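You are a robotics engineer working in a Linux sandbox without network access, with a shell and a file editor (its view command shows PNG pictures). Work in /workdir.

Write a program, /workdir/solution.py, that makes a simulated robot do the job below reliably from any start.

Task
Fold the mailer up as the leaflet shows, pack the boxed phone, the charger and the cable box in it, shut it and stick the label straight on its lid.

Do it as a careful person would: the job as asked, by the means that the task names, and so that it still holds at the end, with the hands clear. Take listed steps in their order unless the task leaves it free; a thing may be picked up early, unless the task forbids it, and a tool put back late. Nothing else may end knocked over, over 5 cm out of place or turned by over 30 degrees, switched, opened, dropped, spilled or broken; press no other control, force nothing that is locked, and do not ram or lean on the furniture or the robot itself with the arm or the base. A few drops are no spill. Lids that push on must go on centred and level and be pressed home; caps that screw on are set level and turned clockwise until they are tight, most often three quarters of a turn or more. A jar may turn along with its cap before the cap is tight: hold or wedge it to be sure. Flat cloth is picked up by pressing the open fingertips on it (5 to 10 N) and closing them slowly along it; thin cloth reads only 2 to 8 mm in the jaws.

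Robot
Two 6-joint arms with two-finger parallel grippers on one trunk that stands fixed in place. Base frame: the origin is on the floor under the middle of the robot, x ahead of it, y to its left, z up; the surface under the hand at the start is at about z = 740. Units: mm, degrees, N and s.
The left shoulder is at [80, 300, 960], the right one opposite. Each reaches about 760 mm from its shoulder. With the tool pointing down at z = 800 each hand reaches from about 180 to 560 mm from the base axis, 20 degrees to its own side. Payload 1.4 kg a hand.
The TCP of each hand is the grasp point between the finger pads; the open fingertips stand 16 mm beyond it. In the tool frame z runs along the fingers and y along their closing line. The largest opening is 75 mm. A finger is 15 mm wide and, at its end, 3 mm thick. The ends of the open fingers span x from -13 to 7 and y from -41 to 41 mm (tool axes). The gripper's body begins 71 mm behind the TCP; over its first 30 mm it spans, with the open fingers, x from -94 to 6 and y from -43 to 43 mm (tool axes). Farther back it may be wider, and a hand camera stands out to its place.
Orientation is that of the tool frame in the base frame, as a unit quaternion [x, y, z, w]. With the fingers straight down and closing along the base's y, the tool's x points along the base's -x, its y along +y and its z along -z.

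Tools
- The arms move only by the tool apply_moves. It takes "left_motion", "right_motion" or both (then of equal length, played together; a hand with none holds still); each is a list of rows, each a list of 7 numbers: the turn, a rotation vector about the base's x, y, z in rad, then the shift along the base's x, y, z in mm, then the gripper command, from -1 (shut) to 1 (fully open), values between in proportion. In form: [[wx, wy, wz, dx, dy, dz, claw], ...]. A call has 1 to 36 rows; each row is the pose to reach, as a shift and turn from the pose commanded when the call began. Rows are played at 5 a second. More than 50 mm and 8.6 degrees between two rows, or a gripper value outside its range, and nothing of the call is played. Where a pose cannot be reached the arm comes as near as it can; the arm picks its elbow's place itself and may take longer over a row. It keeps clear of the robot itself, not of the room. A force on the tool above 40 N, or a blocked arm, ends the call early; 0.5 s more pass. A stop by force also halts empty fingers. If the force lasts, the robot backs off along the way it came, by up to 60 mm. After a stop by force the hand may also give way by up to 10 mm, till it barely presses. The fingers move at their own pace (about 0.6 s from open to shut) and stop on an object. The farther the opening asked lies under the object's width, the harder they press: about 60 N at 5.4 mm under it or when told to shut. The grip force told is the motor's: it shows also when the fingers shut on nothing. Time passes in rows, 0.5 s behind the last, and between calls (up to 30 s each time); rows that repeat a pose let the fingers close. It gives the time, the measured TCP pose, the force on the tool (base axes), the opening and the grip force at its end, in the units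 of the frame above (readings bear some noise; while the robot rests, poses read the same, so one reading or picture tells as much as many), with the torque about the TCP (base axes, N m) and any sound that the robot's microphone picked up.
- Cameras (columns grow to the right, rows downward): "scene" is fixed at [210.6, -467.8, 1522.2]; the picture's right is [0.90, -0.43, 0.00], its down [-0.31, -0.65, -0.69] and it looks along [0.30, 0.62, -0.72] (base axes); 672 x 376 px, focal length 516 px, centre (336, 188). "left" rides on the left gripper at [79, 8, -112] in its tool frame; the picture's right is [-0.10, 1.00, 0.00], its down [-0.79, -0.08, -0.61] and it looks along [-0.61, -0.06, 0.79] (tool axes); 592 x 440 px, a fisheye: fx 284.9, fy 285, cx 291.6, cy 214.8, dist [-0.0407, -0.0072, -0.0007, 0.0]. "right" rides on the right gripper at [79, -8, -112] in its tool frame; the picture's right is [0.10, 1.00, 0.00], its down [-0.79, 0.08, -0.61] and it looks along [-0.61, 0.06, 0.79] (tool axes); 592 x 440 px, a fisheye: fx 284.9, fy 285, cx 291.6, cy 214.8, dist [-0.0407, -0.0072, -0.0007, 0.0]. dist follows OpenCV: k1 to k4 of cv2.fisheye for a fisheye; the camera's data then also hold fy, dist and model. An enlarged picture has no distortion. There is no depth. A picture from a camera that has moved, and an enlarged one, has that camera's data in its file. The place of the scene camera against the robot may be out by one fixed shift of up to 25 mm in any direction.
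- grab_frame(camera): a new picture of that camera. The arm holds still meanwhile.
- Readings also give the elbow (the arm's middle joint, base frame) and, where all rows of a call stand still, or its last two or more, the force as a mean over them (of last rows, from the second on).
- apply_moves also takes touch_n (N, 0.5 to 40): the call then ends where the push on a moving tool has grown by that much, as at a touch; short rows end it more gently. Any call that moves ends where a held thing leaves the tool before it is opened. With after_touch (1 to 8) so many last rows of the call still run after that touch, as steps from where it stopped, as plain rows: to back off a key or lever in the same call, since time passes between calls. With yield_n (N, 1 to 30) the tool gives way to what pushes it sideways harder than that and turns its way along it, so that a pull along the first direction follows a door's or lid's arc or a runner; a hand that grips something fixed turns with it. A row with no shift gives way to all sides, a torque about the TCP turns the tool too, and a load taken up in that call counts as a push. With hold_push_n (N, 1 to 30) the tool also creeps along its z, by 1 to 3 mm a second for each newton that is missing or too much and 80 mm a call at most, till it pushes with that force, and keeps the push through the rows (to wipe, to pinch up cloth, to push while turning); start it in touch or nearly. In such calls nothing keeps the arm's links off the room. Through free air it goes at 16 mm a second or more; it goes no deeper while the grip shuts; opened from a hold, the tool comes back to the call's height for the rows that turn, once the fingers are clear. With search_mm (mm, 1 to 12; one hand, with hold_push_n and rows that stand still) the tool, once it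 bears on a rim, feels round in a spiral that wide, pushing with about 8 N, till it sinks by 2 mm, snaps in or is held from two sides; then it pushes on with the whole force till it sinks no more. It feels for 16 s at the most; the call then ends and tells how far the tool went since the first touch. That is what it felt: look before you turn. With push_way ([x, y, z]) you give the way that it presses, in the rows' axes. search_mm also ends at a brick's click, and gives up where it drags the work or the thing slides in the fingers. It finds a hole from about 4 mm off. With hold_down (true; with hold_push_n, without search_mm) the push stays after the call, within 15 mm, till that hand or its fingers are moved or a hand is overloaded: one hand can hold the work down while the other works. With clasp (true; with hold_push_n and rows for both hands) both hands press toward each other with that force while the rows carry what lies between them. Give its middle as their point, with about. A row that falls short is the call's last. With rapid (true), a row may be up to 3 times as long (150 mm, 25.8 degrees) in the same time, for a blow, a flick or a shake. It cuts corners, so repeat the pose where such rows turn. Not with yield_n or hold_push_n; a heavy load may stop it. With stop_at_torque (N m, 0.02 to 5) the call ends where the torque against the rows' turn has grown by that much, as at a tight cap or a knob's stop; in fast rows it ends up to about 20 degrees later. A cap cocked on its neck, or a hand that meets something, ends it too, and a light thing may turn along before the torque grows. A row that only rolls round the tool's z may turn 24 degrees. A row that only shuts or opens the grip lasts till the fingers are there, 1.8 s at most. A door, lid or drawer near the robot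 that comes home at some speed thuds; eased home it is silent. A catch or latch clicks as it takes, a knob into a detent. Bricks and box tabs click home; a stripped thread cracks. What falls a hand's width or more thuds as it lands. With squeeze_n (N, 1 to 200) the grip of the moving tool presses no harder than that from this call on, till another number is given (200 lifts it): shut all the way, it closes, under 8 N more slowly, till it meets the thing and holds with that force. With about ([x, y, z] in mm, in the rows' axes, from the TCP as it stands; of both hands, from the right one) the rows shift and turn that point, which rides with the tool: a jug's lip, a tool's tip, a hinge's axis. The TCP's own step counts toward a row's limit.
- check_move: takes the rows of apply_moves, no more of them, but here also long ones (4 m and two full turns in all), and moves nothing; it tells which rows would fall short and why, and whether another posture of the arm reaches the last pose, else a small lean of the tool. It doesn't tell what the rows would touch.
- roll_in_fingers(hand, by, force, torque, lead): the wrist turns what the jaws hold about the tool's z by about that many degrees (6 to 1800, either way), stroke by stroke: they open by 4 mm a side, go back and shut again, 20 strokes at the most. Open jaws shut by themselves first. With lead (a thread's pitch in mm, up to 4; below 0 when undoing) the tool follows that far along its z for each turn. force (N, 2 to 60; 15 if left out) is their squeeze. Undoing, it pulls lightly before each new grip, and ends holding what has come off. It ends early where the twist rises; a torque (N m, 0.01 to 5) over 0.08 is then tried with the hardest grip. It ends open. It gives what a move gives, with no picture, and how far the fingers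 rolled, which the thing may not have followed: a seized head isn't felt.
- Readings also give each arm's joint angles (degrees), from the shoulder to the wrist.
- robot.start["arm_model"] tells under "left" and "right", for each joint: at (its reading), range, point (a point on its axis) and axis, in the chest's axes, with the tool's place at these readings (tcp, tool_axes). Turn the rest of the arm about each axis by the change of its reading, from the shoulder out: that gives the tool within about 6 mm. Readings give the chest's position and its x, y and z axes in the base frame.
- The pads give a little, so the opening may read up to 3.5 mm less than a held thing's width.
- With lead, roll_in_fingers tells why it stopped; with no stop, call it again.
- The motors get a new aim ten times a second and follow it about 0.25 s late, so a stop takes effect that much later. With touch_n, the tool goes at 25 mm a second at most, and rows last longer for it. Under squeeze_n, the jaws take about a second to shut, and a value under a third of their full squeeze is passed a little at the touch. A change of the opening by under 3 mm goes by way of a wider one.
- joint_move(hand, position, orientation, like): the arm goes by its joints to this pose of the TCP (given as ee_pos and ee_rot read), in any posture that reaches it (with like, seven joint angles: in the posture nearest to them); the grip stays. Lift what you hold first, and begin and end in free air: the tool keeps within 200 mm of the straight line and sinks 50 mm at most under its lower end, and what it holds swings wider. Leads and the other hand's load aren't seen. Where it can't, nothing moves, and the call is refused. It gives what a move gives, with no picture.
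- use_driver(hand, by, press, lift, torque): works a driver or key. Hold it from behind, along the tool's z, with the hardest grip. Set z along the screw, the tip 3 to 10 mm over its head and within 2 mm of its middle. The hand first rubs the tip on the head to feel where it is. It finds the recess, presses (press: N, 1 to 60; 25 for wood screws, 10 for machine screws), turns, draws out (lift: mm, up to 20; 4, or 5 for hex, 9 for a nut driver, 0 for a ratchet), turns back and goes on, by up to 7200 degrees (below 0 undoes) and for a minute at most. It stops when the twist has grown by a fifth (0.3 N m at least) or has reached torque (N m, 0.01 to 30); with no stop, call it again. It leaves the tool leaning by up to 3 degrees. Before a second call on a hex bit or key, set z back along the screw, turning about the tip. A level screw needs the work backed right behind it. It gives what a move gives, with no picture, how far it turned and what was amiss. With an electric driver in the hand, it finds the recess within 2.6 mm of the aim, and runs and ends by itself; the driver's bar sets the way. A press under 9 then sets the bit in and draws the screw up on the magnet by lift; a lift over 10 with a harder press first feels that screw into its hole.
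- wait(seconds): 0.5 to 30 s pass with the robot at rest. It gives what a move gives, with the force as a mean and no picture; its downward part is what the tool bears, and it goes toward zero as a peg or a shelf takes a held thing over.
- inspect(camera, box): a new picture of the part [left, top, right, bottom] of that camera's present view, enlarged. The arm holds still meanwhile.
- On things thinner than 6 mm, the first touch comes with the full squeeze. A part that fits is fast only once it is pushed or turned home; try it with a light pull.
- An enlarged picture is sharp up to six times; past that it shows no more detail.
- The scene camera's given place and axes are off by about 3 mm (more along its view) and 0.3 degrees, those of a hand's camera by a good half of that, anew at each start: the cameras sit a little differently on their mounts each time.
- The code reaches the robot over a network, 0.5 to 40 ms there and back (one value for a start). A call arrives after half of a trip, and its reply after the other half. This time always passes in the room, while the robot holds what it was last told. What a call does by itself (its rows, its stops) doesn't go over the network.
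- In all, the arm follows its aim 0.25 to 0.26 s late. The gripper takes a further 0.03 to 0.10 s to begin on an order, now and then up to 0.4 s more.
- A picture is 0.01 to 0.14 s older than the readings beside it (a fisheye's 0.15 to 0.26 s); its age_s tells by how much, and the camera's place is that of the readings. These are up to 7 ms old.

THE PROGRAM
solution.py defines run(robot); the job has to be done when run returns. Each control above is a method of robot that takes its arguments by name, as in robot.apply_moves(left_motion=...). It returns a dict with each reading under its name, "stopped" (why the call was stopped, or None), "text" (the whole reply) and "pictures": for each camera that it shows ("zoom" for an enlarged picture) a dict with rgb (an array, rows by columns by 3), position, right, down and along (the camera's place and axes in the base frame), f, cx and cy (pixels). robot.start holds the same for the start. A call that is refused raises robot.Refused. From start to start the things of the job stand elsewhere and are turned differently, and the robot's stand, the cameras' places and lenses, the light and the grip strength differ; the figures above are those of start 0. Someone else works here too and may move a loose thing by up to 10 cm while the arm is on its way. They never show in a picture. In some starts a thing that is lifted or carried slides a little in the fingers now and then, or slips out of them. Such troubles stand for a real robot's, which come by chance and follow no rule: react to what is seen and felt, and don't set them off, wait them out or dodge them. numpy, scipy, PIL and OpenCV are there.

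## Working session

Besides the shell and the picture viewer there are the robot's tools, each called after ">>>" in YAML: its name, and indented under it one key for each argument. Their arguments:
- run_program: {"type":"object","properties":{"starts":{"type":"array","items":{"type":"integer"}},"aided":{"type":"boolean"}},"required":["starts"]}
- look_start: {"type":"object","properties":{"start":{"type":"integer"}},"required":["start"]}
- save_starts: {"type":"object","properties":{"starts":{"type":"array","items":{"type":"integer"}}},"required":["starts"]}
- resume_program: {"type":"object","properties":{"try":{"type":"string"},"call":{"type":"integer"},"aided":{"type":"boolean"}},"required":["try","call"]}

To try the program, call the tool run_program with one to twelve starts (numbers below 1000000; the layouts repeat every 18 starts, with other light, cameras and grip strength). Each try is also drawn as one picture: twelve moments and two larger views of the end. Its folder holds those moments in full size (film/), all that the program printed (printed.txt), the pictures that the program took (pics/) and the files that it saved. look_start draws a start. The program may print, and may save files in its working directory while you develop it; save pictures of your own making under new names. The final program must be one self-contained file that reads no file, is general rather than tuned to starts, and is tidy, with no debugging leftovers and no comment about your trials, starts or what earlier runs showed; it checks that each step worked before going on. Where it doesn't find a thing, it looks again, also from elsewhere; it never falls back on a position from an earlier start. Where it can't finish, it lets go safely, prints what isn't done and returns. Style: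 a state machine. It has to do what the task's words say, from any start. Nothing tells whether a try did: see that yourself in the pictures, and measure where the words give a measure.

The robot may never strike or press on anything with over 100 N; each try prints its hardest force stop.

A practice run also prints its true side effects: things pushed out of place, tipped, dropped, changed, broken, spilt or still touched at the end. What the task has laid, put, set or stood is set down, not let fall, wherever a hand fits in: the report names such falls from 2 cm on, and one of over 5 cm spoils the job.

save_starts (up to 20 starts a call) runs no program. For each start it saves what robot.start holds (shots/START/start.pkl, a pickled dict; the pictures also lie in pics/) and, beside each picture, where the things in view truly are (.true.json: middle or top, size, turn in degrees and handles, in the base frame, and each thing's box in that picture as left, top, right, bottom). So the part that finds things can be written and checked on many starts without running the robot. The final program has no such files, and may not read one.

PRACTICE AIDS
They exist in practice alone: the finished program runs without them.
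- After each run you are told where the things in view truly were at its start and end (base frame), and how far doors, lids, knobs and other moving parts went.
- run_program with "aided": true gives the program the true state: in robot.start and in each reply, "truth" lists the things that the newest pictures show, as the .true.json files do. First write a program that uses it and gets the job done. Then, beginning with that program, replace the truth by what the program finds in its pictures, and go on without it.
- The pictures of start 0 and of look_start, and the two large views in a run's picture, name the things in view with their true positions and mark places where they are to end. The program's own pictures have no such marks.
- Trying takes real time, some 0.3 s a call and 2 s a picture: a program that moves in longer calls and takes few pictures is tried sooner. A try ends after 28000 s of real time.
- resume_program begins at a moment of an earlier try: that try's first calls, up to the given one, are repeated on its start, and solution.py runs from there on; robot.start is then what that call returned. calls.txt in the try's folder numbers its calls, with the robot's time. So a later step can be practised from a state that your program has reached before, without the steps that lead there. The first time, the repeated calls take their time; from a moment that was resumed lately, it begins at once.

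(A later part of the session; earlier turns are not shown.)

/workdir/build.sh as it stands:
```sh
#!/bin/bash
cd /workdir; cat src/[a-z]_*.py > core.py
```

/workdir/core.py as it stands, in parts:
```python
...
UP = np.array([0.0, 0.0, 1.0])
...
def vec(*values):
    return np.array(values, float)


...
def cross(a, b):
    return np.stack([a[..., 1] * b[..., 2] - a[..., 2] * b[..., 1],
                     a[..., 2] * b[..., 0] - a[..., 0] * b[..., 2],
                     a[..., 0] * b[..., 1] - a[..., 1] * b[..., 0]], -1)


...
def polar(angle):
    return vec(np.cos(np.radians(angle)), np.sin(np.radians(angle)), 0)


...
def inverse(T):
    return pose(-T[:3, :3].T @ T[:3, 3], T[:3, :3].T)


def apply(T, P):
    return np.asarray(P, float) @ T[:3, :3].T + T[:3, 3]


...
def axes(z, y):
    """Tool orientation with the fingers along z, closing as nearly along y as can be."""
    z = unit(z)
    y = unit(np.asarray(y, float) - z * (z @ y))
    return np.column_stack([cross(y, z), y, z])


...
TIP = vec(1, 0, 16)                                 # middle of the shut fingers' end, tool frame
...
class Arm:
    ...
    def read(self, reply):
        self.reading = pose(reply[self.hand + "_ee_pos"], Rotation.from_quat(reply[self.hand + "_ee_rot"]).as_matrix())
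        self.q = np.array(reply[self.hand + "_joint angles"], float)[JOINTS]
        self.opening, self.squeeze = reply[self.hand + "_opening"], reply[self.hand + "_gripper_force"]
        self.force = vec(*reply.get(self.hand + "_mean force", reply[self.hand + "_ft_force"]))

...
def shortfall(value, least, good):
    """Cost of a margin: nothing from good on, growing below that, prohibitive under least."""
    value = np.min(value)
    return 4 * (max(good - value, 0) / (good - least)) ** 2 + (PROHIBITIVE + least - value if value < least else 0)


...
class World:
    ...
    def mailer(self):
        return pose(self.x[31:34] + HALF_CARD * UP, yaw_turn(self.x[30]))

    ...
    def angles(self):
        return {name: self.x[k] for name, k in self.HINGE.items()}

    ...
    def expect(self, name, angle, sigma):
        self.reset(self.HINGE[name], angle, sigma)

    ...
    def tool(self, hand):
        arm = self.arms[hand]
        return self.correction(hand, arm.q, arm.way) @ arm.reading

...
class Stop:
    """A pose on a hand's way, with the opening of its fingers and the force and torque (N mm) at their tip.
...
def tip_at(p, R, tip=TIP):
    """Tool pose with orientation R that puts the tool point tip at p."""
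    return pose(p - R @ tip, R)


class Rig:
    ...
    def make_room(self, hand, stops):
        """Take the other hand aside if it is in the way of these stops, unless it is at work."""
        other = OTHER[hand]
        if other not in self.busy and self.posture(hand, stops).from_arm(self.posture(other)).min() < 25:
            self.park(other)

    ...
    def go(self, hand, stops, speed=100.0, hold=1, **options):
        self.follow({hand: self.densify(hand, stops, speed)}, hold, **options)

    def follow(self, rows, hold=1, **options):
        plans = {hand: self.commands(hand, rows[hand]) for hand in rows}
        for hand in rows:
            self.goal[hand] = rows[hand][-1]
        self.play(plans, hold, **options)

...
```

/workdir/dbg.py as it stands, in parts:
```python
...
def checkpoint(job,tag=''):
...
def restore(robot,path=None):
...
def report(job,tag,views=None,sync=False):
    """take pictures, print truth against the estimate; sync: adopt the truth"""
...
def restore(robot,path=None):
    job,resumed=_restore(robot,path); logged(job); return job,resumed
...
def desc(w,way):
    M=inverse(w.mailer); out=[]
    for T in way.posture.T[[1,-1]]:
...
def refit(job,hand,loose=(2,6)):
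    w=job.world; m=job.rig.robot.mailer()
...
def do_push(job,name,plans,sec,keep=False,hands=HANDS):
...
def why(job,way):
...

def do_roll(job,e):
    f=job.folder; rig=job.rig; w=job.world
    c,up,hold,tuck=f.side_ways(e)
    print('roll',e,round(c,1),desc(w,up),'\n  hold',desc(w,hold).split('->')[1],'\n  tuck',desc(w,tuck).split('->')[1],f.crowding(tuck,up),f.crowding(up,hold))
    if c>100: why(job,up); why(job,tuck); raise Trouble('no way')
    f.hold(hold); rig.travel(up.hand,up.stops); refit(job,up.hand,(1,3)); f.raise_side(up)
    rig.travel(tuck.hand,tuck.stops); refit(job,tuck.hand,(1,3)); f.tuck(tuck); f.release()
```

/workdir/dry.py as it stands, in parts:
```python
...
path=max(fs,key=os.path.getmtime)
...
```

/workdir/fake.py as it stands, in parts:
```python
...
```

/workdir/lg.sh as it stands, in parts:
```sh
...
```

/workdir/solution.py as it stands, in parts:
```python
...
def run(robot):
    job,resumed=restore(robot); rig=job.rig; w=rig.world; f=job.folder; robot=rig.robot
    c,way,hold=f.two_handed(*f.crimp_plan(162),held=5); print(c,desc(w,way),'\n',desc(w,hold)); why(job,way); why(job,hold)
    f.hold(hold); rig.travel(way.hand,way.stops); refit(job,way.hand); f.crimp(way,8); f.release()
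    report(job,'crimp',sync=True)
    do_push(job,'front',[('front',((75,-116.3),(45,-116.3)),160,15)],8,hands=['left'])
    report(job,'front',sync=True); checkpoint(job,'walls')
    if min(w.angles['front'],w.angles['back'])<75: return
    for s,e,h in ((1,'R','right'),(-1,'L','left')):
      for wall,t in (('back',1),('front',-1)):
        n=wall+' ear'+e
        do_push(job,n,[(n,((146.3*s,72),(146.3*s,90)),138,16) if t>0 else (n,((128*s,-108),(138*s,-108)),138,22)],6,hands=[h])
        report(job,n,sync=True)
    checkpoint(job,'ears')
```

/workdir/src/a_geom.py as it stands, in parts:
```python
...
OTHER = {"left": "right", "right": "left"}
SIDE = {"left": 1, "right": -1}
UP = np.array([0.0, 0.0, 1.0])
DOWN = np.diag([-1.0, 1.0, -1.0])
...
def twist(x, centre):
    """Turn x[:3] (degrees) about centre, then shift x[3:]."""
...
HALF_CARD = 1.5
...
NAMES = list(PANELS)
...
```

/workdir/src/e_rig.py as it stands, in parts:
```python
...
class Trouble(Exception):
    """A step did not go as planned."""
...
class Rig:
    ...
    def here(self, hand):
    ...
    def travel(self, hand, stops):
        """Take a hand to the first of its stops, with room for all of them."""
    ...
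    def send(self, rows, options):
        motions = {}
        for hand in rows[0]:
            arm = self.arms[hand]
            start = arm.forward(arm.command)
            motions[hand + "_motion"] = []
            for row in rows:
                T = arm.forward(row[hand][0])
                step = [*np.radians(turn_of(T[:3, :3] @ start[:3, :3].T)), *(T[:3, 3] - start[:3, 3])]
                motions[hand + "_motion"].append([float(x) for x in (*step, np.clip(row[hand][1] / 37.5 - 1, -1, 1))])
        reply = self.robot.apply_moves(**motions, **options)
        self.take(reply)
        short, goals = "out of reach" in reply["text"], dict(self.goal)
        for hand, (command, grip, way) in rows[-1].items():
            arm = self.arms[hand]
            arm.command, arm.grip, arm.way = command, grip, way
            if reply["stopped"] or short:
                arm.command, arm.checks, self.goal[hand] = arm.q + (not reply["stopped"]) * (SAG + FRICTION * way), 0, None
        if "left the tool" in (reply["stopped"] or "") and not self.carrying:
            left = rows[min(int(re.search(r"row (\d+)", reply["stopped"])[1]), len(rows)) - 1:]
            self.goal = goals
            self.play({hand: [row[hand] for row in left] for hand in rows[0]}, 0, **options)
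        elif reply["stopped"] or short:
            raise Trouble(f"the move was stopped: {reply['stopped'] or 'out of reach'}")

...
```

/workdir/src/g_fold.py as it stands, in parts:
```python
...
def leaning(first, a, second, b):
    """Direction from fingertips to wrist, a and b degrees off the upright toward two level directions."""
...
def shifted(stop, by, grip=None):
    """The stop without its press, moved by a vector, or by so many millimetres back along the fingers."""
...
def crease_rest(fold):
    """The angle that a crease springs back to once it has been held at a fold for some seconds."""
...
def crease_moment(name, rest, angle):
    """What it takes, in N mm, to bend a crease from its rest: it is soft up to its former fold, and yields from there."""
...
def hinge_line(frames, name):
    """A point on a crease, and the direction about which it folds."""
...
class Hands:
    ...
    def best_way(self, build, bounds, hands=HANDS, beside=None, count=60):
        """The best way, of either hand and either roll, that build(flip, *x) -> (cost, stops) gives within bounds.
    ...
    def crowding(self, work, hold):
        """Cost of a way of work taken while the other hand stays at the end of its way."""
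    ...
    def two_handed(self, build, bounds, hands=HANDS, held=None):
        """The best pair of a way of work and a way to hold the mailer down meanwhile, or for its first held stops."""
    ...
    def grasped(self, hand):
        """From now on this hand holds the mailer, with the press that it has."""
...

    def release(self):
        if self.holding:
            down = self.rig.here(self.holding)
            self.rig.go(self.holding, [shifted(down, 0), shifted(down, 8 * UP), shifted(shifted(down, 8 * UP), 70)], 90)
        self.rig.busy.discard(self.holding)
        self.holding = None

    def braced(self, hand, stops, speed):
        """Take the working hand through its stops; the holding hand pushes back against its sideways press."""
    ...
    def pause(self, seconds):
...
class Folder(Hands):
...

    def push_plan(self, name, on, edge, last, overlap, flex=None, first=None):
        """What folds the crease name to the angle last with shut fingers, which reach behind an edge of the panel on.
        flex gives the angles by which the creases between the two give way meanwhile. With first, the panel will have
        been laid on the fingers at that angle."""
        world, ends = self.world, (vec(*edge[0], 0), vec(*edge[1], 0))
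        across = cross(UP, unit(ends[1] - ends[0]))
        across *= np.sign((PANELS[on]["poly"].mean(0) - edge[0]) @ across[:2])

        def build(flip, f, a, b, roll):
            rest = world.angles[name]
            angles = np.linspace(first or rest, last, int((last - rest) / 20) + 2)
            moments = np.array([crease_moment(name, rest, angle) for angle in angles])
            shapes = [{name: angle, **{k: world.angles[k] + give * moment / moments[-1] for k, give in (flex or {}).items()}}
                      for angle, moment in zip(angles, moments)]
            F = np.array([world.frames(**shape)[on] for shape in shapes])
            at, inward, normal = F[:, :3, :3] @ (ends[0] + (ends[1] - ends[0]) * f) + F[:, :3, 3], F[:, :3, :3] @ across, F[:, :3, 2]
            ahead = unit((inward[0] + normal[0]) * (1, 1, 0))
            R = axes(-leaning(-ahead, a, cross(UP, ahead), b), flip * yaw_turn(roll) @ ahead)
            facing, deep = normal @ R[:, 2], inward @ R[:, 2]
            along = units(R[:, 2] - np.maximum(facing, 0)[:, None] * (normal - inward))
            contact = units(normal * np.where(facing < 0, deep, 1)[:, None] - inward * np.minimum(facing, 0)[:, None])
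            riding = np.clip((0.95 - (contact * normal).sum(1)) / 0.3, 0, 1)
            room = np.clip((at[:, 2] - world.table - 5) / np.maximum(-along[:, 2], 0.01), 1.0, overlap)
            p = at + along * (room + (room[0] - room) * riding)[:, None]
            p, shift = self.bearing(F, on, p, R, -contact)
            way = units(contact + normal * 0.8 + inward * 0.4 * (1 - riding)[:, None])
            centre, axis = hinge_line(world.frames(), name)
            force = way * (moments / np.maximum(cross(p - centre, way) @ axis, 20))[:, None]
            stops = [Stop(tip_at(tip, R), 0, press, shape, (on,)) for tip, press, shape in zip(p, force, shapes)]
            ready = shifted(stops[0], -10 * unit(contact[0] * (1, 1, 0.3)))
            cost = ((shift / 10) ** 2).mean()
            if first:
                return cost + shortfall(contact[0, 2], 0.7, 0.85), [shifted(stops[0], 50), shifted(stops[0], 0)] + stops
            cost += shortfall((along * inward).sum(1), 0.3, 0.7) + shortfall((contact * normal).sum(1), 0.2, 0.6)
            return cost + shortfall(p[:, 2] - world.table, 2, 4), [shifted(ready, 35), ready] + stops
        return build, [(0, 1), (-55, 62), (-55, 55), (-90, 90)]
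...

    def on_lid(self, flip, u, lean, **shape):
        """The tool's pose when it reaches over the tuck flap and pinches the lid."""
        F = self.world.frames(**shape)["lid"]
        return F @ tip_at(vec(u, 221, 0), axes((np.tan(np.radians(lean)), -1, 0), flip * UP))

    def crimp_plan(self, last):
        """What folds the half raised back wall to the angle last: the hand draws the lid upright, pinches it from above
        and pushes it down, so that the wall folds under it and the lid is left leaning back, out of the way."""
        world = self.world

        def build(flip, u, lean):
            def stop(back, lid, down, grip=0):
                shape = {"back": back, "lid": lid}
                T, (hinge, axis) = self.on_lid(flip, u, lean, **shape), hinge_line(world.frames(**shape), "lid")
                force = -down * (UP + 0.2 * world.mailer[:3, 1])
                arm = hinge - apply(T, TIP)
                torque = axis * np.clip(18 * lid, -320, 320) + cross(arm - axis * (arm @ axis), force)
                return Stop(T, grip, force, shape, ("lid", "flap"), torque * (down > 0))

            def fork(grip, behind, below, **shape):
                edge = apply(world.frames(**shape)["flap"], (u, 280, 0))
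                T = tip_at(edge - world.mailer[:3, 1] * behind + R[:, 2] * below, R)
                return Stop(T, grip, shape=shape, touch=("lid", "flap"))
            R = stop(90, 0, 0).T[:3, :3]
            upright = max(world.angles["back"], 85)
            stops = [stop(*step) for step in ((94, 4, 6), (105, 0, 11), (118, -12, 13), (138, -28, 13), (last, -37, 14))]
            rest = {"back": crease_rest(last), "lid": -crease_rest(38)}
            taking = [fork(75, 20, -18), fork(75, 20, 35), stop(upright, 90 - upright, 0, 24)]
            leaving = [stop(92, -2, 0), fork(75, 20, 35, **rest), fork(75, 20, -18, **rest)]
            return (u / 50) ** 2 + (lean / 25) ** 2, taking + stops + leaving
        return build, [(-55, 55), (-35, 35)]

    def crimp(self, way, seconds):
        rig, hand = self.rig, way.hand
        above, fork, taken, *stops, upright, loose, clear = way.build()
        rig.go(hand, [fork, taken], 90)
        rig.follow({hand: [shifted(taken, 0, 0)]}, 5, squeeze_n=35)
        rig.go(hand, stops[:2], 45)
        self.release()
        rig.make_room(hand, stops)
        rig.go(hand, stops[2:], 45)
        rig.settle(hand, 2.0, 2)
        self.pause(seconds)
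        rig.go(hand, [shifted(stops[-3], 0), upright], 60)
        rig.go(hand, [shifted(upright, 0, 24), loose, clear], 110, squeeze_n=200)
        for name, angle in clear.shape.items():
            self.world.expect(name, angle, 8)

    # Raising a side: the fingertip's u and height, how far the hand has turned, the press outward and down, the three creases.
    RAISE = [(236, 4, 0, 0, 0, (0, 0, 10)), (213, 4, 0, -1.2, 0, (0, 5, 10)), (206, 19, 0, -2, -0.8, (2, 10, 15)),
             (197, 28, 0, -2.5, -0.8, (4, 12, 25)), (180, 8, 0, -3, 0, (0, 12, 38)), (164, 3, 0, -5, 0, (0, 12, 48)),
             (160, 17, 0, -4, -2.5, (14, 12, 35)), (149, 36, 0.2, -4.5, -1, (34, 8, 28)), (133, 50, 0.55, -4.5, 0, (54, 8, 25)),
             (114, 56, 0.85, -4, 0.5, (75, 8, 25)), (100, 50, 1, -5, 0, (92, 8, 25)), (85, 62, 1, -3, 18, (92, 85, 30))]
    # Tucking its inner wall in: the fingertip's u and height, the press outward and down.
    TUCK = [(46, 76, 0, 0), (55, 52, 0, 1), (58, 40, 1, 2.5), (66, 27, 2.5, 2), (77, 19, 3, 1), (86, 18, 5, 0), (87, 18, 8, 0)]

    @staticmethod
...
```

View /workdir/runs/061_start10/film.png

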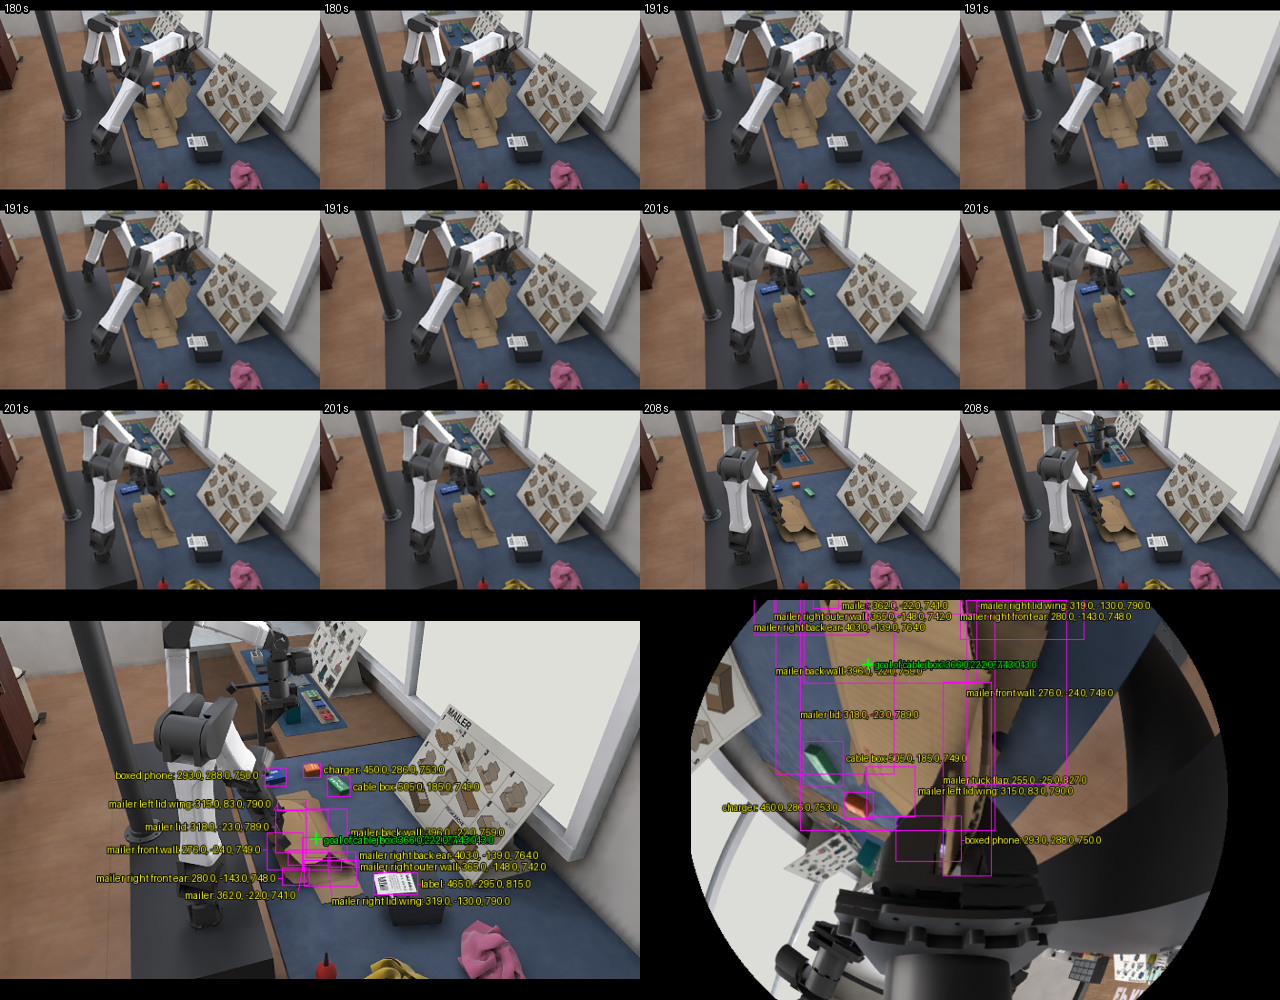

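```bash
cd /workdir; grep CK runs/050_start10/printed.txt; python - <<'P'
p='src/g_fold.py'; s=open(p).read()
i=s.index("    def on_lid(self"); j=s.index("    # Raising a side:")
new='''    def on_lid(self, flip, u, lean, **shape):
        """The tool's pose when it reaches over the tuck flap, as deep as its lean allows, and pinches the lid."""
        F = self.world.frames(**shape)["lid"]
        v = 287 - polar(abs(lean)) @ (87, -6, 0)
        return F @ tip_at(vec(u, v, 0), axes((np.tan(np.radians(lean)), -1, 0), flip * UP))

    def crimp_plan(self, last):
        """What folds the half raised back wall to the angle last: the hand draws the lid upright, pinches it from above
        and pushes it down, so that the wall folds under it and the lid is left leaning back, out of the way."""
        world = self.world

        def build(flip, u, reaching, lean):
            rest, back = world.angles["back"], world.mailer[:3, 1]

            def stop(wall, lid, slant=None, grip=0):
                shape = {"back": wall, "lid": lid}
                T, frames = self.on_lid(flip, u, lean, **shape), world.frames(**shape)
                if slant is None:
                    return Stop(T, grip, shape=shape, touch=("lid", "flap"))
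                (crease, axis), foot, way = hinge_line(frames, "lid"), hinge_line(frames, "back")[0], slant * back - UP
                bent = np.clip(18 * lid, -320, 320)
                moment = crease_moment("back", rest, wall) + np.clip(8 * (wall - 130), 0, 200) - bent
                force, arm = 0.85 * way * moment / (cross(crease - foot, way) @ axis), crease - apply(T, TIP)
                return Stop(T, grip, force, shape, ("lid", "flap"), axis * bent + cross(arm - axis * (arm @ axis), force))

            def fork(behind, below, **shape):
                edge = apply(world.frames(**shape)["flap"], (u, 280, 0))
                return Stop(tip_at(edge - back * behind + R[:, 2] * below, R), 75, shape=shape, touch=("lid", "flap"))
            R = self.on_lid(flip, u, reaching, back=90, lid=0)[:3, :3]
            upright = max(rest, 85)
            stops = [stop(*step) for step in ((100, 0, -1), (116, -8, -0.3), (130, -20, -0.1), (145, -30, 0.1), (last, -36, 0.2))]
            left = {"back": crease_rest(last), "lid": -crease_rest(36)}
            taking = [fork(20, -18), fork(20, 35), stop(upright, 90 - upright, grip=24)]
            leaving = [stop(left["back"] + 4, -10), fork(20, 35, **left), fork(20, -18, **left)]
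            return (u / 50) ** 2 + (reaching / 30) ** 2 + (lean / 12) ** 2, taking + stops + leaving
        return build, [(-55, 55), (-35, 35), (-25, 25)]

    def crimp(self, way, seconds):
        rig, hand = self.rig, way.hand
        above, fork, taken, *stops, upright, loose, clear = way.build()
        rig.go(hand, [fork, taken], 90)
        rig.follow({hand: [shifted(taken, 0, 0)]}, 5)
        self.braced(hand, stops[:2], 45)
        self.release()
        rig.make_room(hand, stops)
        rig.go(hand, stops[2:], 40)
        last = stops[-1]
        crease = apply(inverse(last.T), hinge_line(self.world.frames(**last.shape), "lid")[0]) * (0, 1, 1)
        for more in (1.15, 1.3, 1.45):
            if apply(self.world.tool(hand) - last.T, crease)[2] > 3:
                rig.go(hand, [Stop(last.T, 0, last.press * more, torque=last.torque * more)])
        self.pause(seconds)
        rig.go(hand, [Stop(stop.T, 0, stop.press / 3, torque=stop.torque / 3) for stop in stops[-2:0:-1]] + [upright], 60)
        rig.go(hand, [shifted(upright, 0, 24), loose, clear], 110)
        for name, angle in clear.shape.items():
            self.world.expect(name, angle, 8)

'''
s=s[:i]+new+s[j:]
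open(p,'w').write(s)
P
./build.sh; sed -i 's/crimp_plan(162)/crimp_plan(160)/' solution.py; grep -n "wait" runs/050_start10/calls.txt | head
```

```text
== CK back1 call 62 t=128 cpu=8
== CK back2 call 79 t=181 cpu=12
10:10 9.7 s wait
22:22 32.4 s wait
37:37 55.1 s wait
42:42 60.8 s wait
58:58 119.3 s wait
62:62 127.5 s wait
74:74 171.7 s wait
79:79 180.6 s wait
```

```bash
cd /workdir; python dry.py 050_start10 62 2>&1 | cut -c1-200 | head -14
```

```text
2.295608628709445 right 1.4 tip[ -3. 118. 177.] az-0 tilt30 x[ 0.9 -0. -0.5] -> tip[ 15. 6. 133.] az-74 tilt19 x[ 1. 0. -0.1] 
 left 0.9 tip[-71. -14. 4.] az-157 tilt45 x[-0.6 0.8 -0.3] -> tip[-71. -14. 4.] az-157 tilt45 x[-0.6 0.8 -0.3]
    right 1.4 tip[ -3. 118. 177.] az-0 tilt30 x[ 0.9 -0. -0.5] -> tip[ 15. 6. 133.] az-74 tilt19 x[ 1. 0. -0.1]
    margin [15. 26. 15. 34. 47.] worst q [ 29.  44.  43.  73.  64. -56.] table 152.0 {}
    card wingR:94 wingL:81 wingL:61 wingL:60 wingL:60
    left 0.9 tip[-71. -14. 4.] az-157 tilt45 x[-0.6 0.8 -0.3] -> tip[-71. -14. 4.] az-157 tilt45 x[-0.6 0.8 -0.3]
    margin [16. 23. 23. 23. 23.] worst q [  25.    6.  159.  -21.   61. -100.] table 15.0 {}
    card front earL:61 front:26 front:26 front:26 wingL:21
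   dry: arms 9 ['run', 'crimp', 'release', 'go', 'follow']
crimp
    left 7.9 tip[ 79. -131. 2.] az-168 tilt26 x[-0.9 -0.3 -0.4] -> tip[ 79. -16. 18.] az-168 tilt26 x[-0.9 -0.3 -0.4]
    margin [57. 60. 62. 63. 66. 67. 66. 65. 64. 64. 64.] worst q [ 63.  28. 118.  10.  84.  -9.] table 19.0 {'crossbar': 14}
    card front earR:35 front earR:13 front earR:6 front earR:7 front earR:6 front earR:5 front earR:5 front earR:6 front earR:6 front earR:7 front earR:8
Traceback (most recent call last):
```

```bash
cd /workdir; sed -i "s/((75,-116.3),(45,-116.3))/((56,-116.3),(45,-116.3))/" solution.py; python dry.py 050_start10 62 2>&1 | cut -c1-200 | tail -n +10
```

```text
crimp
front 13.8 left 6.9 tip[ 53. -130. 2.] az-168 tilt33 x[-0.8 -0.1 -0.5] -> tip[ 53. -16. 18.] az-168 tilt33 x[-0.8 -0.1 -0.5] 
  hold  tip[108. 23. 6.] az-40 tilt48 x[ 0. -0.8 -0.6]
front
back earR 2.8 right 2.5 tip[153. 76. 20.] az-56 tilt52 x[ 0.1 -0.6 -0.8] -> tip[66. 25. 17.] az-56 tilt52 x[ 0.1 -0.6 -0.8] 
  hold  tip[-64. 10. 3.] az-155 tilt17 x[-0.9 0.3 -0.2]
back earR
front earR 1.4 right 0.5 tip[123. -69. 31.] az-24 tilt38 x[ 0.7 -0.2 -0.6] -> tip[ 58. -16. 30.] az-24 tilt38 x[ 0.7 -0.2 -0.6] 
  hold  tip[-36. 24. 5.] az-153 tilt33 x[-0.9 -0. -0.5]
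front earR
back earL 1.8 left 1.6 tip[-152. 77. 17.] az-128 tilt51 x[ 0. -0.7 -0.7] -> tip[-65. 26. 14.] az-128 tilt51 x[ 0. -0.7 -0.7] 
  hold  tip[60. 9. 3.] az-24 tilt12 x[ 0.9 0.3 -0.2]
back earL
front earL 1.2 left 0.3 tip[-120. -68. 33.] az-163 tilt43 x[-0.7 -0.1 -0.7] -> tip[-59. -16. 30.] az-163 tilt43 x[-0.7 -0.1 -0.7] 
  hold  tip[28. 15. 5.] az-19 tilt33 x[ 0.8 -0.1 -0.5]
front earL
dry ok 17.674915076
```

>>> resume_program:
  try: "050_start10"
  call: 62
  aided: true

```text
start 10: the program crashed; ended at 214 s after 28 calls; force stops 0; side effects: wm box right side is still touched; wm box front is still touched; picture: runs/062_start10/film.png
truly, at the start (base frame, mm): mailer middle [359.0, -2.0, 741.0], turned -91.0 degrees; boxed phone middle [293.0, 288.0, 750.0], turned -84.0 degrees; mailer inside top [363.0, -2.0, 743.0], turned -91.0 degrees; charger middle [450.0, 286.0, 753.0], turned 91.0 degrees; cable box middle [505.0, 185.0, 749.0], turned 11.0 degrees; label middle [465.0, -295.0, 815.0], turned -103.0 degrees; mailer right outer wall middle [357.0, -128.0, 741.0], turned to -0.0 degrees (shut 90.0, open 0.0); mailer left inner wall middle [363.0, 190.0, 741.0], turned to 0.0 degrees (shut 90.0, open 0.0); mailer right front ear middle [272.0, -118.0, 741.0], turned to -0.0 degrees (shut 90.0, open 0.0); mailer right wall top middle [357.0, -160.0, 741.0], turned to 0.0 degrees (shut 90.0, open 0.0); mailer left wall top middle [362.0, 157.0, 741.0], turned to 0.0 degrees (shut 90.0, open 0.0); mailer front wall middle [273.0, 0.0, 741.0], turned to 0.0 degrees (shut 90.0, open 0.0); mailer right inner wall middle [356.0, -193.0, 741.0], turned to 0.0 degrees (shut 90.0, open 0.0); mailer left outer wall middle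 [362.0, 124.0, 741.0], turned to -0.0 degrees (shut 90.0, open 0.0); mailer left front ear middle [276.0, 118.0, 741.0], turned to -0.0 degrees (shut 90.0, open 0.0); mailer right back ear middle [443.0, -121.0, 741.0], turned to 0.0 degrees (shut 90.0, open 0.0)
truly, at the end (base frame, mm): mailer middle [377.0, -4.0, 742.0], turned -92.0 degrees; boxed phone middle [293.0, 288.0, 750.0], turned -84.0 degrees; mailer inside top [381.0, -4.0, 743.0], turned -92.0 degrees; charger middle [450.0, 286.0, 753.0], turned 91.0 degrees; cable box middle [505.0, 185.0, 749.0], turned 11.0 degrees; label middle [465.0, -295.0, 815.0], turned -103.0 degrees; mailer right outer wall middle [373.0, -130.0, 741.0], turned to 0.2 degrees (shut 90.0, open 0.0); mailer right wall top middle [372.0, -162.0, 741.0], turned to 0.1 degrees (shut 90.0, open 0.0); mailer front wall middle [296.0, -1.0, 759.0], turned to 35.2 degrees (shut 90.0, open 0.0); mailer right back ear middle [446.0, -118.0, 771.0], turned to -40.6 degrees (shut 90.0, open 0.0); mailer right inner wall middle [371.0, -195.0, 742.0], turned to -0.0 degrees (shut 90.0, open 0.0); mailer right front ear middle [293.0, -120.0, 758.0], turned to 0.0 degrees (shut 90.0, open 0.0); mailer right lid wing middle [441.0, -113.0, 855.0], turned to -1.0 degrees (shut 90.0, open 0.0); mailer back wall middle [433.0, -5.0, 771.0], turned to 94.1 degrees (shut 90.0, open 0.0); mailer lid middle [444.0, -6.0, 855.0], turned to -17.5 degrees (shut 90.0, open 0.0); mailer left front ear middle [300.0, 117.0, 758.0], turned to 0.0 degrees (shut 90.0, open 0.0)
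truly, parts that move: mailer right outer wall turns from 90 (shut) to 0 (open) degrees: -0 at the start, -0 to 0.7 on the way, 0.2 at the end; mailer left inner wall turns from 90 (shut) to 0 (open) degrees: 0 at the start, 0 to 0 on the way, 0 at the end; mailer right front ear turns from 90 (shut) to 0 (open) degrees: -0 at the start, -0 to -0 on the way, 0 at the end; mailer right wall top turns from 90 (shut) to 0 (open) degrees: 0 at the start, -0.1 to 0.1 on the way, 0.1 at the end; mailer left wall top turns from 90 (shut) to 0 (open) degrees: 0 at the start, 0 to 0 on the way, 0 at the end; mailer front wall turns from 90 (shut) to 0 (open) degrees: 0 at the start, 0 to 35.2 on the way, 35.2 at the end; mailer right inner wall turns from 90 (shut) to 0 (open) degrees: 0 at the start, 0 to 0 on the way, -0 at the end; mailer left outer wall turns from 90 (shut) to 0 (open) degrees: -0 at the start, -0 to 0.5 on the way, 0.1 at the end
L:60 wingL:60
    left 0.9 tip[-71. -14. 4.] az-157 tilt45 x[-0.6 0.8 -0.3] -> tip[-71. -14. 4.] az-157 tilt45 x[-0.6 0.8 -0.3]
    margin [16. 23. 23. 23. 23.] worst q [  25.    6.  159.  -21.   61. -100.] table 15.0 {}
    card front earL:61 front:26 front:26 front:26 wingL:21
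crimp #82 true: lid=-18 back=94 beR=-41 beL=-41 [377, -4, 741, -92, 0] L[-297.8  -57.   173.6] R[ 23.2  68.4 233.9]
  mailer moved [-92.  365.7  -9.7]
front 12.0 left 5.7 tip[ 62. -128. 2.] az-166 tilt40 x[-0.8 -0. -0.6] -> tip[ 62. -15. 20.] az-166 tilt40 x[-0.8 -0. -0.6] 
  hold  tip[109. 21. 5.] az-46 tilt43 x[-0.2 -0.9 -0.5]
  SYNC mailer [377, -4, 742, -92, 0] [-92.  365.7  -9.7]
TEXT 90 ["right hand out of reach, approached as far as the arm can: row 3 (row 3: the arm would meet the robot's body; short by 9.0 mm and 2.0 degrees)"]
Traceback (most recent call last):
  File "solution.py", line 8, in run
    do_push(job,'front',[('front',((56,-116.3),(45,-116.3)),160,15)],8,hands=['left'])
    ~~~~~~~^^^^^^^^^^^^^^^^^^^^^^^^^^^^^^^^^^^^^^^^^^^^^^^^^^^^^^^^^^^^^^^^^^^^^^^^^^^
  File "/workdir/dbg.py", line 145, in do_push
    f.hold(hold); rig.travel(work.hand,work.stops); refit(job,work.hand,(1,3)); f.push(work,name,sec)
                                                                                ~~~~~~^^^^^^^^^^^^^^^
  File "/workdir/core.py", line 1407, in push
    self.drive(hand, stops[1:])
    ~~~~~~~~~~^^^^^^^^^^^^^^^^^
  File "/workdir/core.py", line 1298, in drive
    self.braced(hand, [Stop(stop.T, stop.grip, 0.75 * stop.press + extra)], speed)
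    ~~~~~~~~~~~^^^^^^^^^^^^^^^^^^^^^^^^^^^^^^^^^^^^^^^^^^^^^^^^^^^^^^^^^^^^^^^^^^^
  File "/workdir/core.py", line 1291, in braced
    self.rig.follow(rows)
    ~~~~~~~~~~~~~~~^^^^^^
  File "/workdir/core.py", line 1011, in follow
    self.play(plans, hold, **options)
    ~~~~~~~~~^^^^^^^^^^^^^^^^^^^^^^^^
  File "/workdir/core.py", line 1067, in play
    self.send(rows[first:first + 36], options)
    ~~~~~~~~~^^^^^^^^^^^^^^^^^^^^^^^^^^^^^^^^^
  File "/workdir/dbg.py", line 118, in send
    try: real(rows,options)
         ~~~~^^^^^^^^^^^^^^
  File "/workdir/core.py", line 1092, in send
    raise Trouble(f"the move was stopped: {reply['stopped'] or 'out of reach'}")
core.Trouble: the move was stopped: out of reach
```

```bash
cd /workdir; ./lg.sh 062 62 110 'back|lid|be|flap|front' | cut -c1-170; grep -n "braced" runs/062_start10/log.txt | tail -3 | cut -c1-250
```

```text
65 hold L[-70 -12 21] e[0 2 0] felt[1 1 0] front=14 367  0 -93  0
fit [-92.  365.7  -9.7 738.9] front=14 back=68 | true front=14 back=68
70 crimp R[11 62 146] e[-4 0 3] felt[0 0 -1] o24/0 lid=3 front=14 back=83 367  -1 -93  0
71 crimp R[14 61 146] e[-1 -2 3] felt[0 1 -1] o2/58 lid=6 front=14 back=84 367  -1 -93  0
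72 braced L[-79 -17 -2] e[0 2 -3] felt[-2 0 -14] R[11 -10 130] e[-4 -16 -4] felt[0 -2 -14] o2/59 lid=-19 back=127 front=14 367  -1 -93  0
75 crimp R[11 -50 101] e[-4 -5 11 ] felt[-2 8 -26] o2/59 lid=-15 front=14 back=143 beR=-12 365  -2 -91  0
76 crimp R[11 -51 97] e[-4 -6 7] felt[-2 8 -29] o2/59 lid=-17 front=14 back=145 beR=-18 366  -2 -92  0
77 crimp R[11 -52 95] e[-4 -7 5] felt[-2 8 -32] o2/59 lid=-19 front=14 back=147 beR=-22 366  -2 -92  0
78 crimp R[12 -54 93] e[-3 -9 3] felt[-2 9 -35] o2/59 lid=-20 front=14 back=148 beR=-27 366  -2 -92  0
80 crimp R[13 58 147 ] e[-2 5 4] felt[0 0 -1] o2/59 lid=-15 back=104 beR=-41 beL=-41 front=14 382  -2 -92  1
81 crimp R[23 68 234] e[-1 2 -1] felt[0 0 1] o75/0 lid=-18 back=94 beR=-41 beL=-41 377  -4 -92  0
84 hold R[109 22 22] e[0 1 1] felt[-1 1 -1] beR=-41 back=94 lid=-18 front=14 377  -4 -92  0
fit [-92.4 376.7  -1.9 739.1] front=14 back=94 lid=-18 beR=-41 beL=-41 | true beR=-41 front=14 back=94 lid=-18
89 push L[63 -120 4] e[1 -1 2 ] felt[1 1 -2] front=14 beR=-41 back=94 lid=-18 377  -4 -92  0
90 braced L[64 -108 24] e[0 0 0] felt[0 0 0] R[118 6 -4] e[0 0 0] felt[0 0 0] front=35 beR=-41 back=94 lid=-18 377  -4 -92  0
10:72 t160 braced<crimp L[-79.1 -17. -1.5] e[-0.4 1.8 -2.6] felt[-2 0 -14] F21 R[11.2 -10. 129.5] e[-3.7 -15.5 -3.8] felt[0 -2 -14] F13 o2.2/59 | lid=-19 back=127 front=14 m[367, -1][-93, 0]
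26:90 t214 braced<drive L[64.1 -108.1 23.8] e[0. 0. 0.] felt[0 0 0] F10 R[117.8 5.5 -3.9] e[0. 0. 0.] felt[0 0 0] F20 | front=35 beR=-41 back=94 lid=-18 m[377, -4][-92, 0]
```

```bash
cd /workdir
python - <<'P'
p='src/g_fold.py'; s=open(p).read()
s=s.replace("np.clip(8 * (wall - 130), 0, 200)","np.clip(25 * (wall - 132), 0, 350)")
s=s.replace("((100, 0, -1), (116, -8, -0.3), (130, -20, -0.1), (145, -30, 0.1), (last, -36, 0.2))","((98, 0, -1), (112, -8, -0.3), (128, -20, -0.1), (138, -30, 0), (last, -38, 0.1))")
s=s.replace("force, arm = 0.85 * way","force, arm = 0.75 * way")
i=s.index("        last = stops[-1]\n        crease = apply"); j=s.index("        self.pause(seconds)\n        rig.go(hand, [Stop(stop.T, 0, stop.press / 3")
s=s[:i]+s[j:]
s=s.replace('leaving = [stop(left["back"] + 4, -10), fork(20, 35, **left), fork(20, -18, **left)]','leaving = [stop(left["back"] + 5, -12), fork(-8, 35, **left), fork(-8, -18, **left)]')
# downward drag
s=s.replace("def push_plan(self, name, on, edge, last, overlap, flex=None, first=None):","def push_plan(self, name, on, edge, last, overlap, flex=None, first=None, drag=0.0):")
s=s.replace('''been laid on the fingers at that angle."""''','''been laid on the fingers at that angle. With drag, they draw it down by so many millimetres beyond a right angle."""''')
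s=s.replace("            stops = [Stop(tip_at(tip, R), 0, press, shape, (on,))","            sinking = drag * np.clip((angles - 80) / (last - 80), 0, 1)[:, None] * UP\n            p, force = p - sinking, force - sinking / 6\n            stops = [Stop(tip_at(tip, R), 0, press, shape, (on,))")
s=s.replace("shortfall(p[:, 2] - world.table, 2, 4), [shifted(ready, 35), ready] + stops","shortfall(p[:, 2] - world.table, 2, 4) + 10 * bool(drag) * shortfall(p[-1, 2] - world.table, 8, 13), [shifted(ready, 35), ready] + stops")
# pinch holder
s=s.replace('''    def release(self):
        if self.holding:
            down = self.rig.here(self.holding)
            self.rig.go(self.holding, [shifted(down, 0), shifted(down, 8 * UP), shifted(shifted(down, 8 * UP), 70)], 90)
''','''    def pinch(self, way):
        """Take hold of the mailer by a wall."""
        above, round_it, shut = way.build()[:3]
        self.rig.go(way.hand, [round_it], 80)
        self.rig.follow({way.hand: [shifted(shut, 0)]}, 5)
        self.rig.go(way.hand, [shut], 20)
        self.grasped(way.hand)

    def release(self):
        if self.holding:
            down = self.rig.here(self.holding)
            if self.rig.arms[self.holding].opening > 1:
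                self.rig.go(self.holding, [shifted(down, 0), shifted(down, 0, 30), shifted(down, 70, 30)], 90)
            else:
                self.rig.go(self.holding, [shifted(down, 0), shifted(down, 8 * UP), shifted(shifted(down, 8 * UP), 70)], 90)
''')
i=s.index("    # Raising a side:")
new='''    # Rolling a side over: the leading fingertip's u and height, the opening, the share of the hand's outward lean,
    # the press outward and down, and the three creases.
    ROLL = [(190, 30, 0, 1, 0, 0, (26, 0, 0)), (172, 66, 0, 1, -1.2, -0.8, (42, 0, 0)), (147, 88, 0, 0.95, -1.2, -0.5, (60, 0, 0)),
            (122, 98, 0, 0.8, -1.2, -0.2, (77, 0, 0)), (98, 101, 0, 0.65, -1.8, 0, (90, 0, 0)), (80, 98, 10, 0.5, -2.8, 1, (90, 25, 0)),
            (64, 87, 35, 0.35, -2.3, 2.2, (90, 52, 0)), (56, 70, 52, 0.15, -1.2, 3, (90, 80, 0)), (55, 55, 48, 0, -1, 3, (90, 90, 10)),
            (59, 40, 40, 0, -1.5, 2.5, (90, 90, 35)), (68, 29, 30, 0, -1.5, 1.5, (90, 90, 58)), (78, 24, 20, 0, -1.5, 0.8, (90, 90, 75)),
            (87, 23, 10, 0, 0, 0, (90, 90, 90))]

    def roll_plan(self, end):
        """What rolls a side over the ears: one finger pushes it up from below and takes the inner wall round and down,
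        while the other comes down outside the outer wall, till the two pinch the double wall."""
        s, names = SIGN[end], ("outer" + end, "top" + end, "inner" + end)
        touch = names + ("front ear" + end, "back ear" + end)

        def build(flip, v, forward, outward):
            M = self.world.mailer
            out, stops = s * M[:3, 0], []
            for u, height, grip, lean, across, down, angles in self.ROLL:
                R = axes(-leaning(-M[:3, 1], forward, out, outward * lean), flip * out)
                T = tip_at(apply(M, (s * u, v, height)), R, vec(1, -flip * grip / 2, 16))
                stops.append(Stop(T, grip, across * out - down * UP, dict(zip(names, angles)), touch))
            done = shifted(stops[-1], 0, 36)
            cost = ((v + 5) / 25) ** 2 + ((forward - 10) / 20) ** 2 + ((outward - 46) / 6) ** 2
            return cost, [shifted(stops[0], 75)] + stops + [done, shifted(done, 70)]
        return build, [(-30, 10), (-10, 30), (36, 54)]

    def tilted(self, stop, end, angle):
        """A stop of the hand that pinches the mailer, when it has tipped the end up by an angle."""
        M = self.world.mailer
        D = twist([*(-SIGN[end] * angle * M[:3, 1]), 0, 0, 0], apply(M, (-SIGN[end] * 97, 0, -HALF_CARD)))
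        return Stop(D @ stop.T, 0, -2 * UP, stop.shape, NAMES)

    def pinch_plan(self, end):
        """What holds the mailer by its front wall, well away from one end, and can tip that end up."""
        s = SIGN[end]

        def build(flip, u, lean):
            shape = {"front": 90}
            F, tip = self.world.frames()["front"], vec(-s * u, -88, 0)
            L = tip_at(tip, axes((s * np.tan(np.radians(lean)), 1, 0), flip * UP))
            round_it = Stop(F @ L, 30, touch=("front",))
            shut = Stop(self.world.frames(**shape)["front"] @ L, 0, -10 * UP, shape, ("front",))
            return ((lean - 20) / 25) ** 2 + ((u - 40) / 25) ** 2, [shifted(round_it, 60), round_it, shut, self.tilted(shut, end, 14), shut]
        return build, [(20, 70), (0, 45)]

    def roll(self, way, end):
        rig, hand, holder = self.rig, way.hand, self.holding
        above, *stops, loose, clear = way.build()
        held = rig.here(holder)
        rig.go(holder, [self.tilted(held, end, angle) for angle in (0, 14)], 60)
        rig.go(hand, stops[:1], 80)
        rig.go(holder, [self.tilted(held, end, 0), held], 50)
        rig.heard = ""
        for stop in stops[1:]:
            self.braced(hand, [stop], 50)
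        rig.follow({hand: [shifted(stops[-1], 0, 0)]}, 5, squeeze_n=25)
        rig.follow({hand: [loose]}, 3, squeeze_n=200)
        rig.go(hand, [clear], 90)
        for name in loose.shape:
            self.world.expect(name, 90, 4)
'''
s=s[:i]+new
open(p,'w').write(s)
p='src/a_geom.py'; s=open(p).read()
s=s.replace('UP = np.array','SIGN = {"L": -1, "R": 1}\nUP = np.array',1)
open(p,'w').write(s)
p='src/e_rig.py'; s=open(p).read()
s=s.replace('''        short, goals = "out of reach" in reply["text"], dict(self.goal)
''','''        missed, goals = [float(mm) for mm in re.findall(r"short by ([\\d.]+) mm", reply["text"])], dict(self.goal)
        short = max(missed, default=0) > 15
''')
s=s.replace("            arm.command, arm.grip, arm.way = command, grip, way\n","            arm.command, arm.grip, arm.way, arm.checks = command, grip, way, 0 if missed else arm.checks\n")
open(p,'w').write(s)
p='dbg.py'; s=open(p).read()
i=s.index("def do_roll")
s=s[:i]+'''def do_roll(job,e):
    f=job.folder; rig=job.rig; w=job.world; h={'L':'left','R':'right'}[e]
    work=f.best_way(*f.roll_plan(e),[h]); hold=f.best_way(*f.pinch_plan(e),[OTHER[h]],lambda way:f.crowding(work,way),30)
    print('roll',e,desc(w,work),'\\n  hold',desc(w,hold).split('->')[0],f.crowding(work,hold))
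    if work.cost+hold.cost>100: why(job,work); why(job,hold); raise Trouble('no way')
    rig.travel(hold.hand,hold.stops); refit(job,hold.hand,(1,3)); f.pinch(hold)
    rig.travel(h,work.stops); refit(job,h,(1,3)); f.roll(work,e); f.release()
'''
open(p,'w').write(s)
P
./build.sh
cat > solution.py <<'P'
import sys; sys.path.insert(0,'/workdir')
from dbg import *
def run(robot):
    job,resumed=restore(robot); rig=job.rig; w=rig.world; f=job.folder; robot=rig.robot
    c,way,hold=f.two_handed(*f.crimp_plan(146),held=5); print(c,desc(w,way),'\n',desc(w,hold))
    f.hold(hold); rig.travel(way.hand,way.stops); refit(job,way.hand); f.crimp(way,8); f.release()
    report(job,'crimp',sync=True); refit(job,way.hand)
    checkpoint(job,'back')
    do_push(job,'front',[('front',((50,-116.3),(35,-116.3)),147,15)],8,hands=['left'])
    report(job,'front',sync=True); checkpoint(job,'walls')
    if min(w.angles['front'],w.angles['back'])<75: return
    for s,e,h in ((1,'R','right'),(-1,'L','left')):
      for wall,t in (('back',1),('front',-1)):
        n=wall+' ear'+e
        do_push(job,n,[(n,((146.3*s,72),(146.3*s,90)),148,16,None,None,8) if t>0 else (n,((128*s,-108),(138*s,-108)),148,22,None,None,8)],6,hands=[h])
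        report(job,n,sync=True)
    checkpoint(job,'ears')
    do_roll(job,'L'); report(job,'roll',('scene','left'),sync=True); print(rig.heard)
    checkpoint(job,'left')
P
python dry.py 050_start10 62 2>&1 | cut -c1-200
```

```text
5.523556179249694 right 4.9 tip[ 29. 118. 177.] az-0 tilt29 x[ 0.9 -0. -0.5] -> tip[ 46. 14. 142.] az-36 tilt23 x[ 0.9 0.1 -0.3] 
 left 0.7 tip[-66. -33. 5.] az-151 tilt38 x[-0.8 0.1 -0.5] -> tip[-66. -33. 5.] az-151 tilt38 x[-0.8 0.1 -0.5]
crimp
front 11.4 left 6.6 tip[ 55. -128. 2.] az-169 tilt41 x[-0.8 -0. -0.7] -> tip[ 54. -20. 28.] az-169 tilt41 x[-0.8 -0. -0.7] 
  hold  tip[105. 4. 3.] az-22 tilt50 x[-0.4 -0.9 -0. ]
front
back earR 4.3 right 4.0 tip[152. 78. 17.] az-51 tilt45 x[ 0.3 -0.7 -0.7] -> tip[60. 33. 12.] az-51 tilt45 x[ 0.3 -0.7 -0.7] 
  hold  tip[-41. -17. 4.] az172 tilt24 x[-0.8 0.4 -0.4]
back earR
front earR 1.4 right 0.3 tip[114. -80. 36.] az6 tilt46 x[ 0.7 0.2 -0.7] -> tip[ 57. -31. 25.] az6 tilt46 x[ 0.7 0.2 -0.7] 
  hold  tip[-11. 18. 4.] az-170 tilt29 x[-0.9 0.1 -0.5]
front earR
back earL 3.5 left 3.3 tip[-155. 79. 17.] az-127 tilt43 x[ 0.7 -0.7 -0.1] -> tip[-59. 34. 13.] az-127 tilt43 x[ 0.7 -0.7 -0.1] 
  hold  tip[44. -5. 3.] az-83 tilt18 x[-0. -1. -0.3]
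back earL
front earL 1.2 left 0.3 tip[-127. -80. 30.] az180 tilt23 x[ 0.9 -0.2 0.4] -> tip[-54. -30. 23.] az180 tilt23 x[ 0.9 -0.2 0.4] 
  hold  tip[34. 31. 5.] az-40 tilt32 x[ 0.8 -0.4 -0.5]
front earL
roll L left 0.0 tip[-190. -8. 30.] az-169 tilt47 x[ 0. -1. -0.2] -> tip[-92. -22. 92.] az-90 tilt12 x[-0. -1. -0.2] 
  hold right 0.2 tip[ 43. -60. 30.] az-7 tilt30 x[ 0.9 0. -0.5]  0.025136100673358135
roll

dry ok 20.092047393
```

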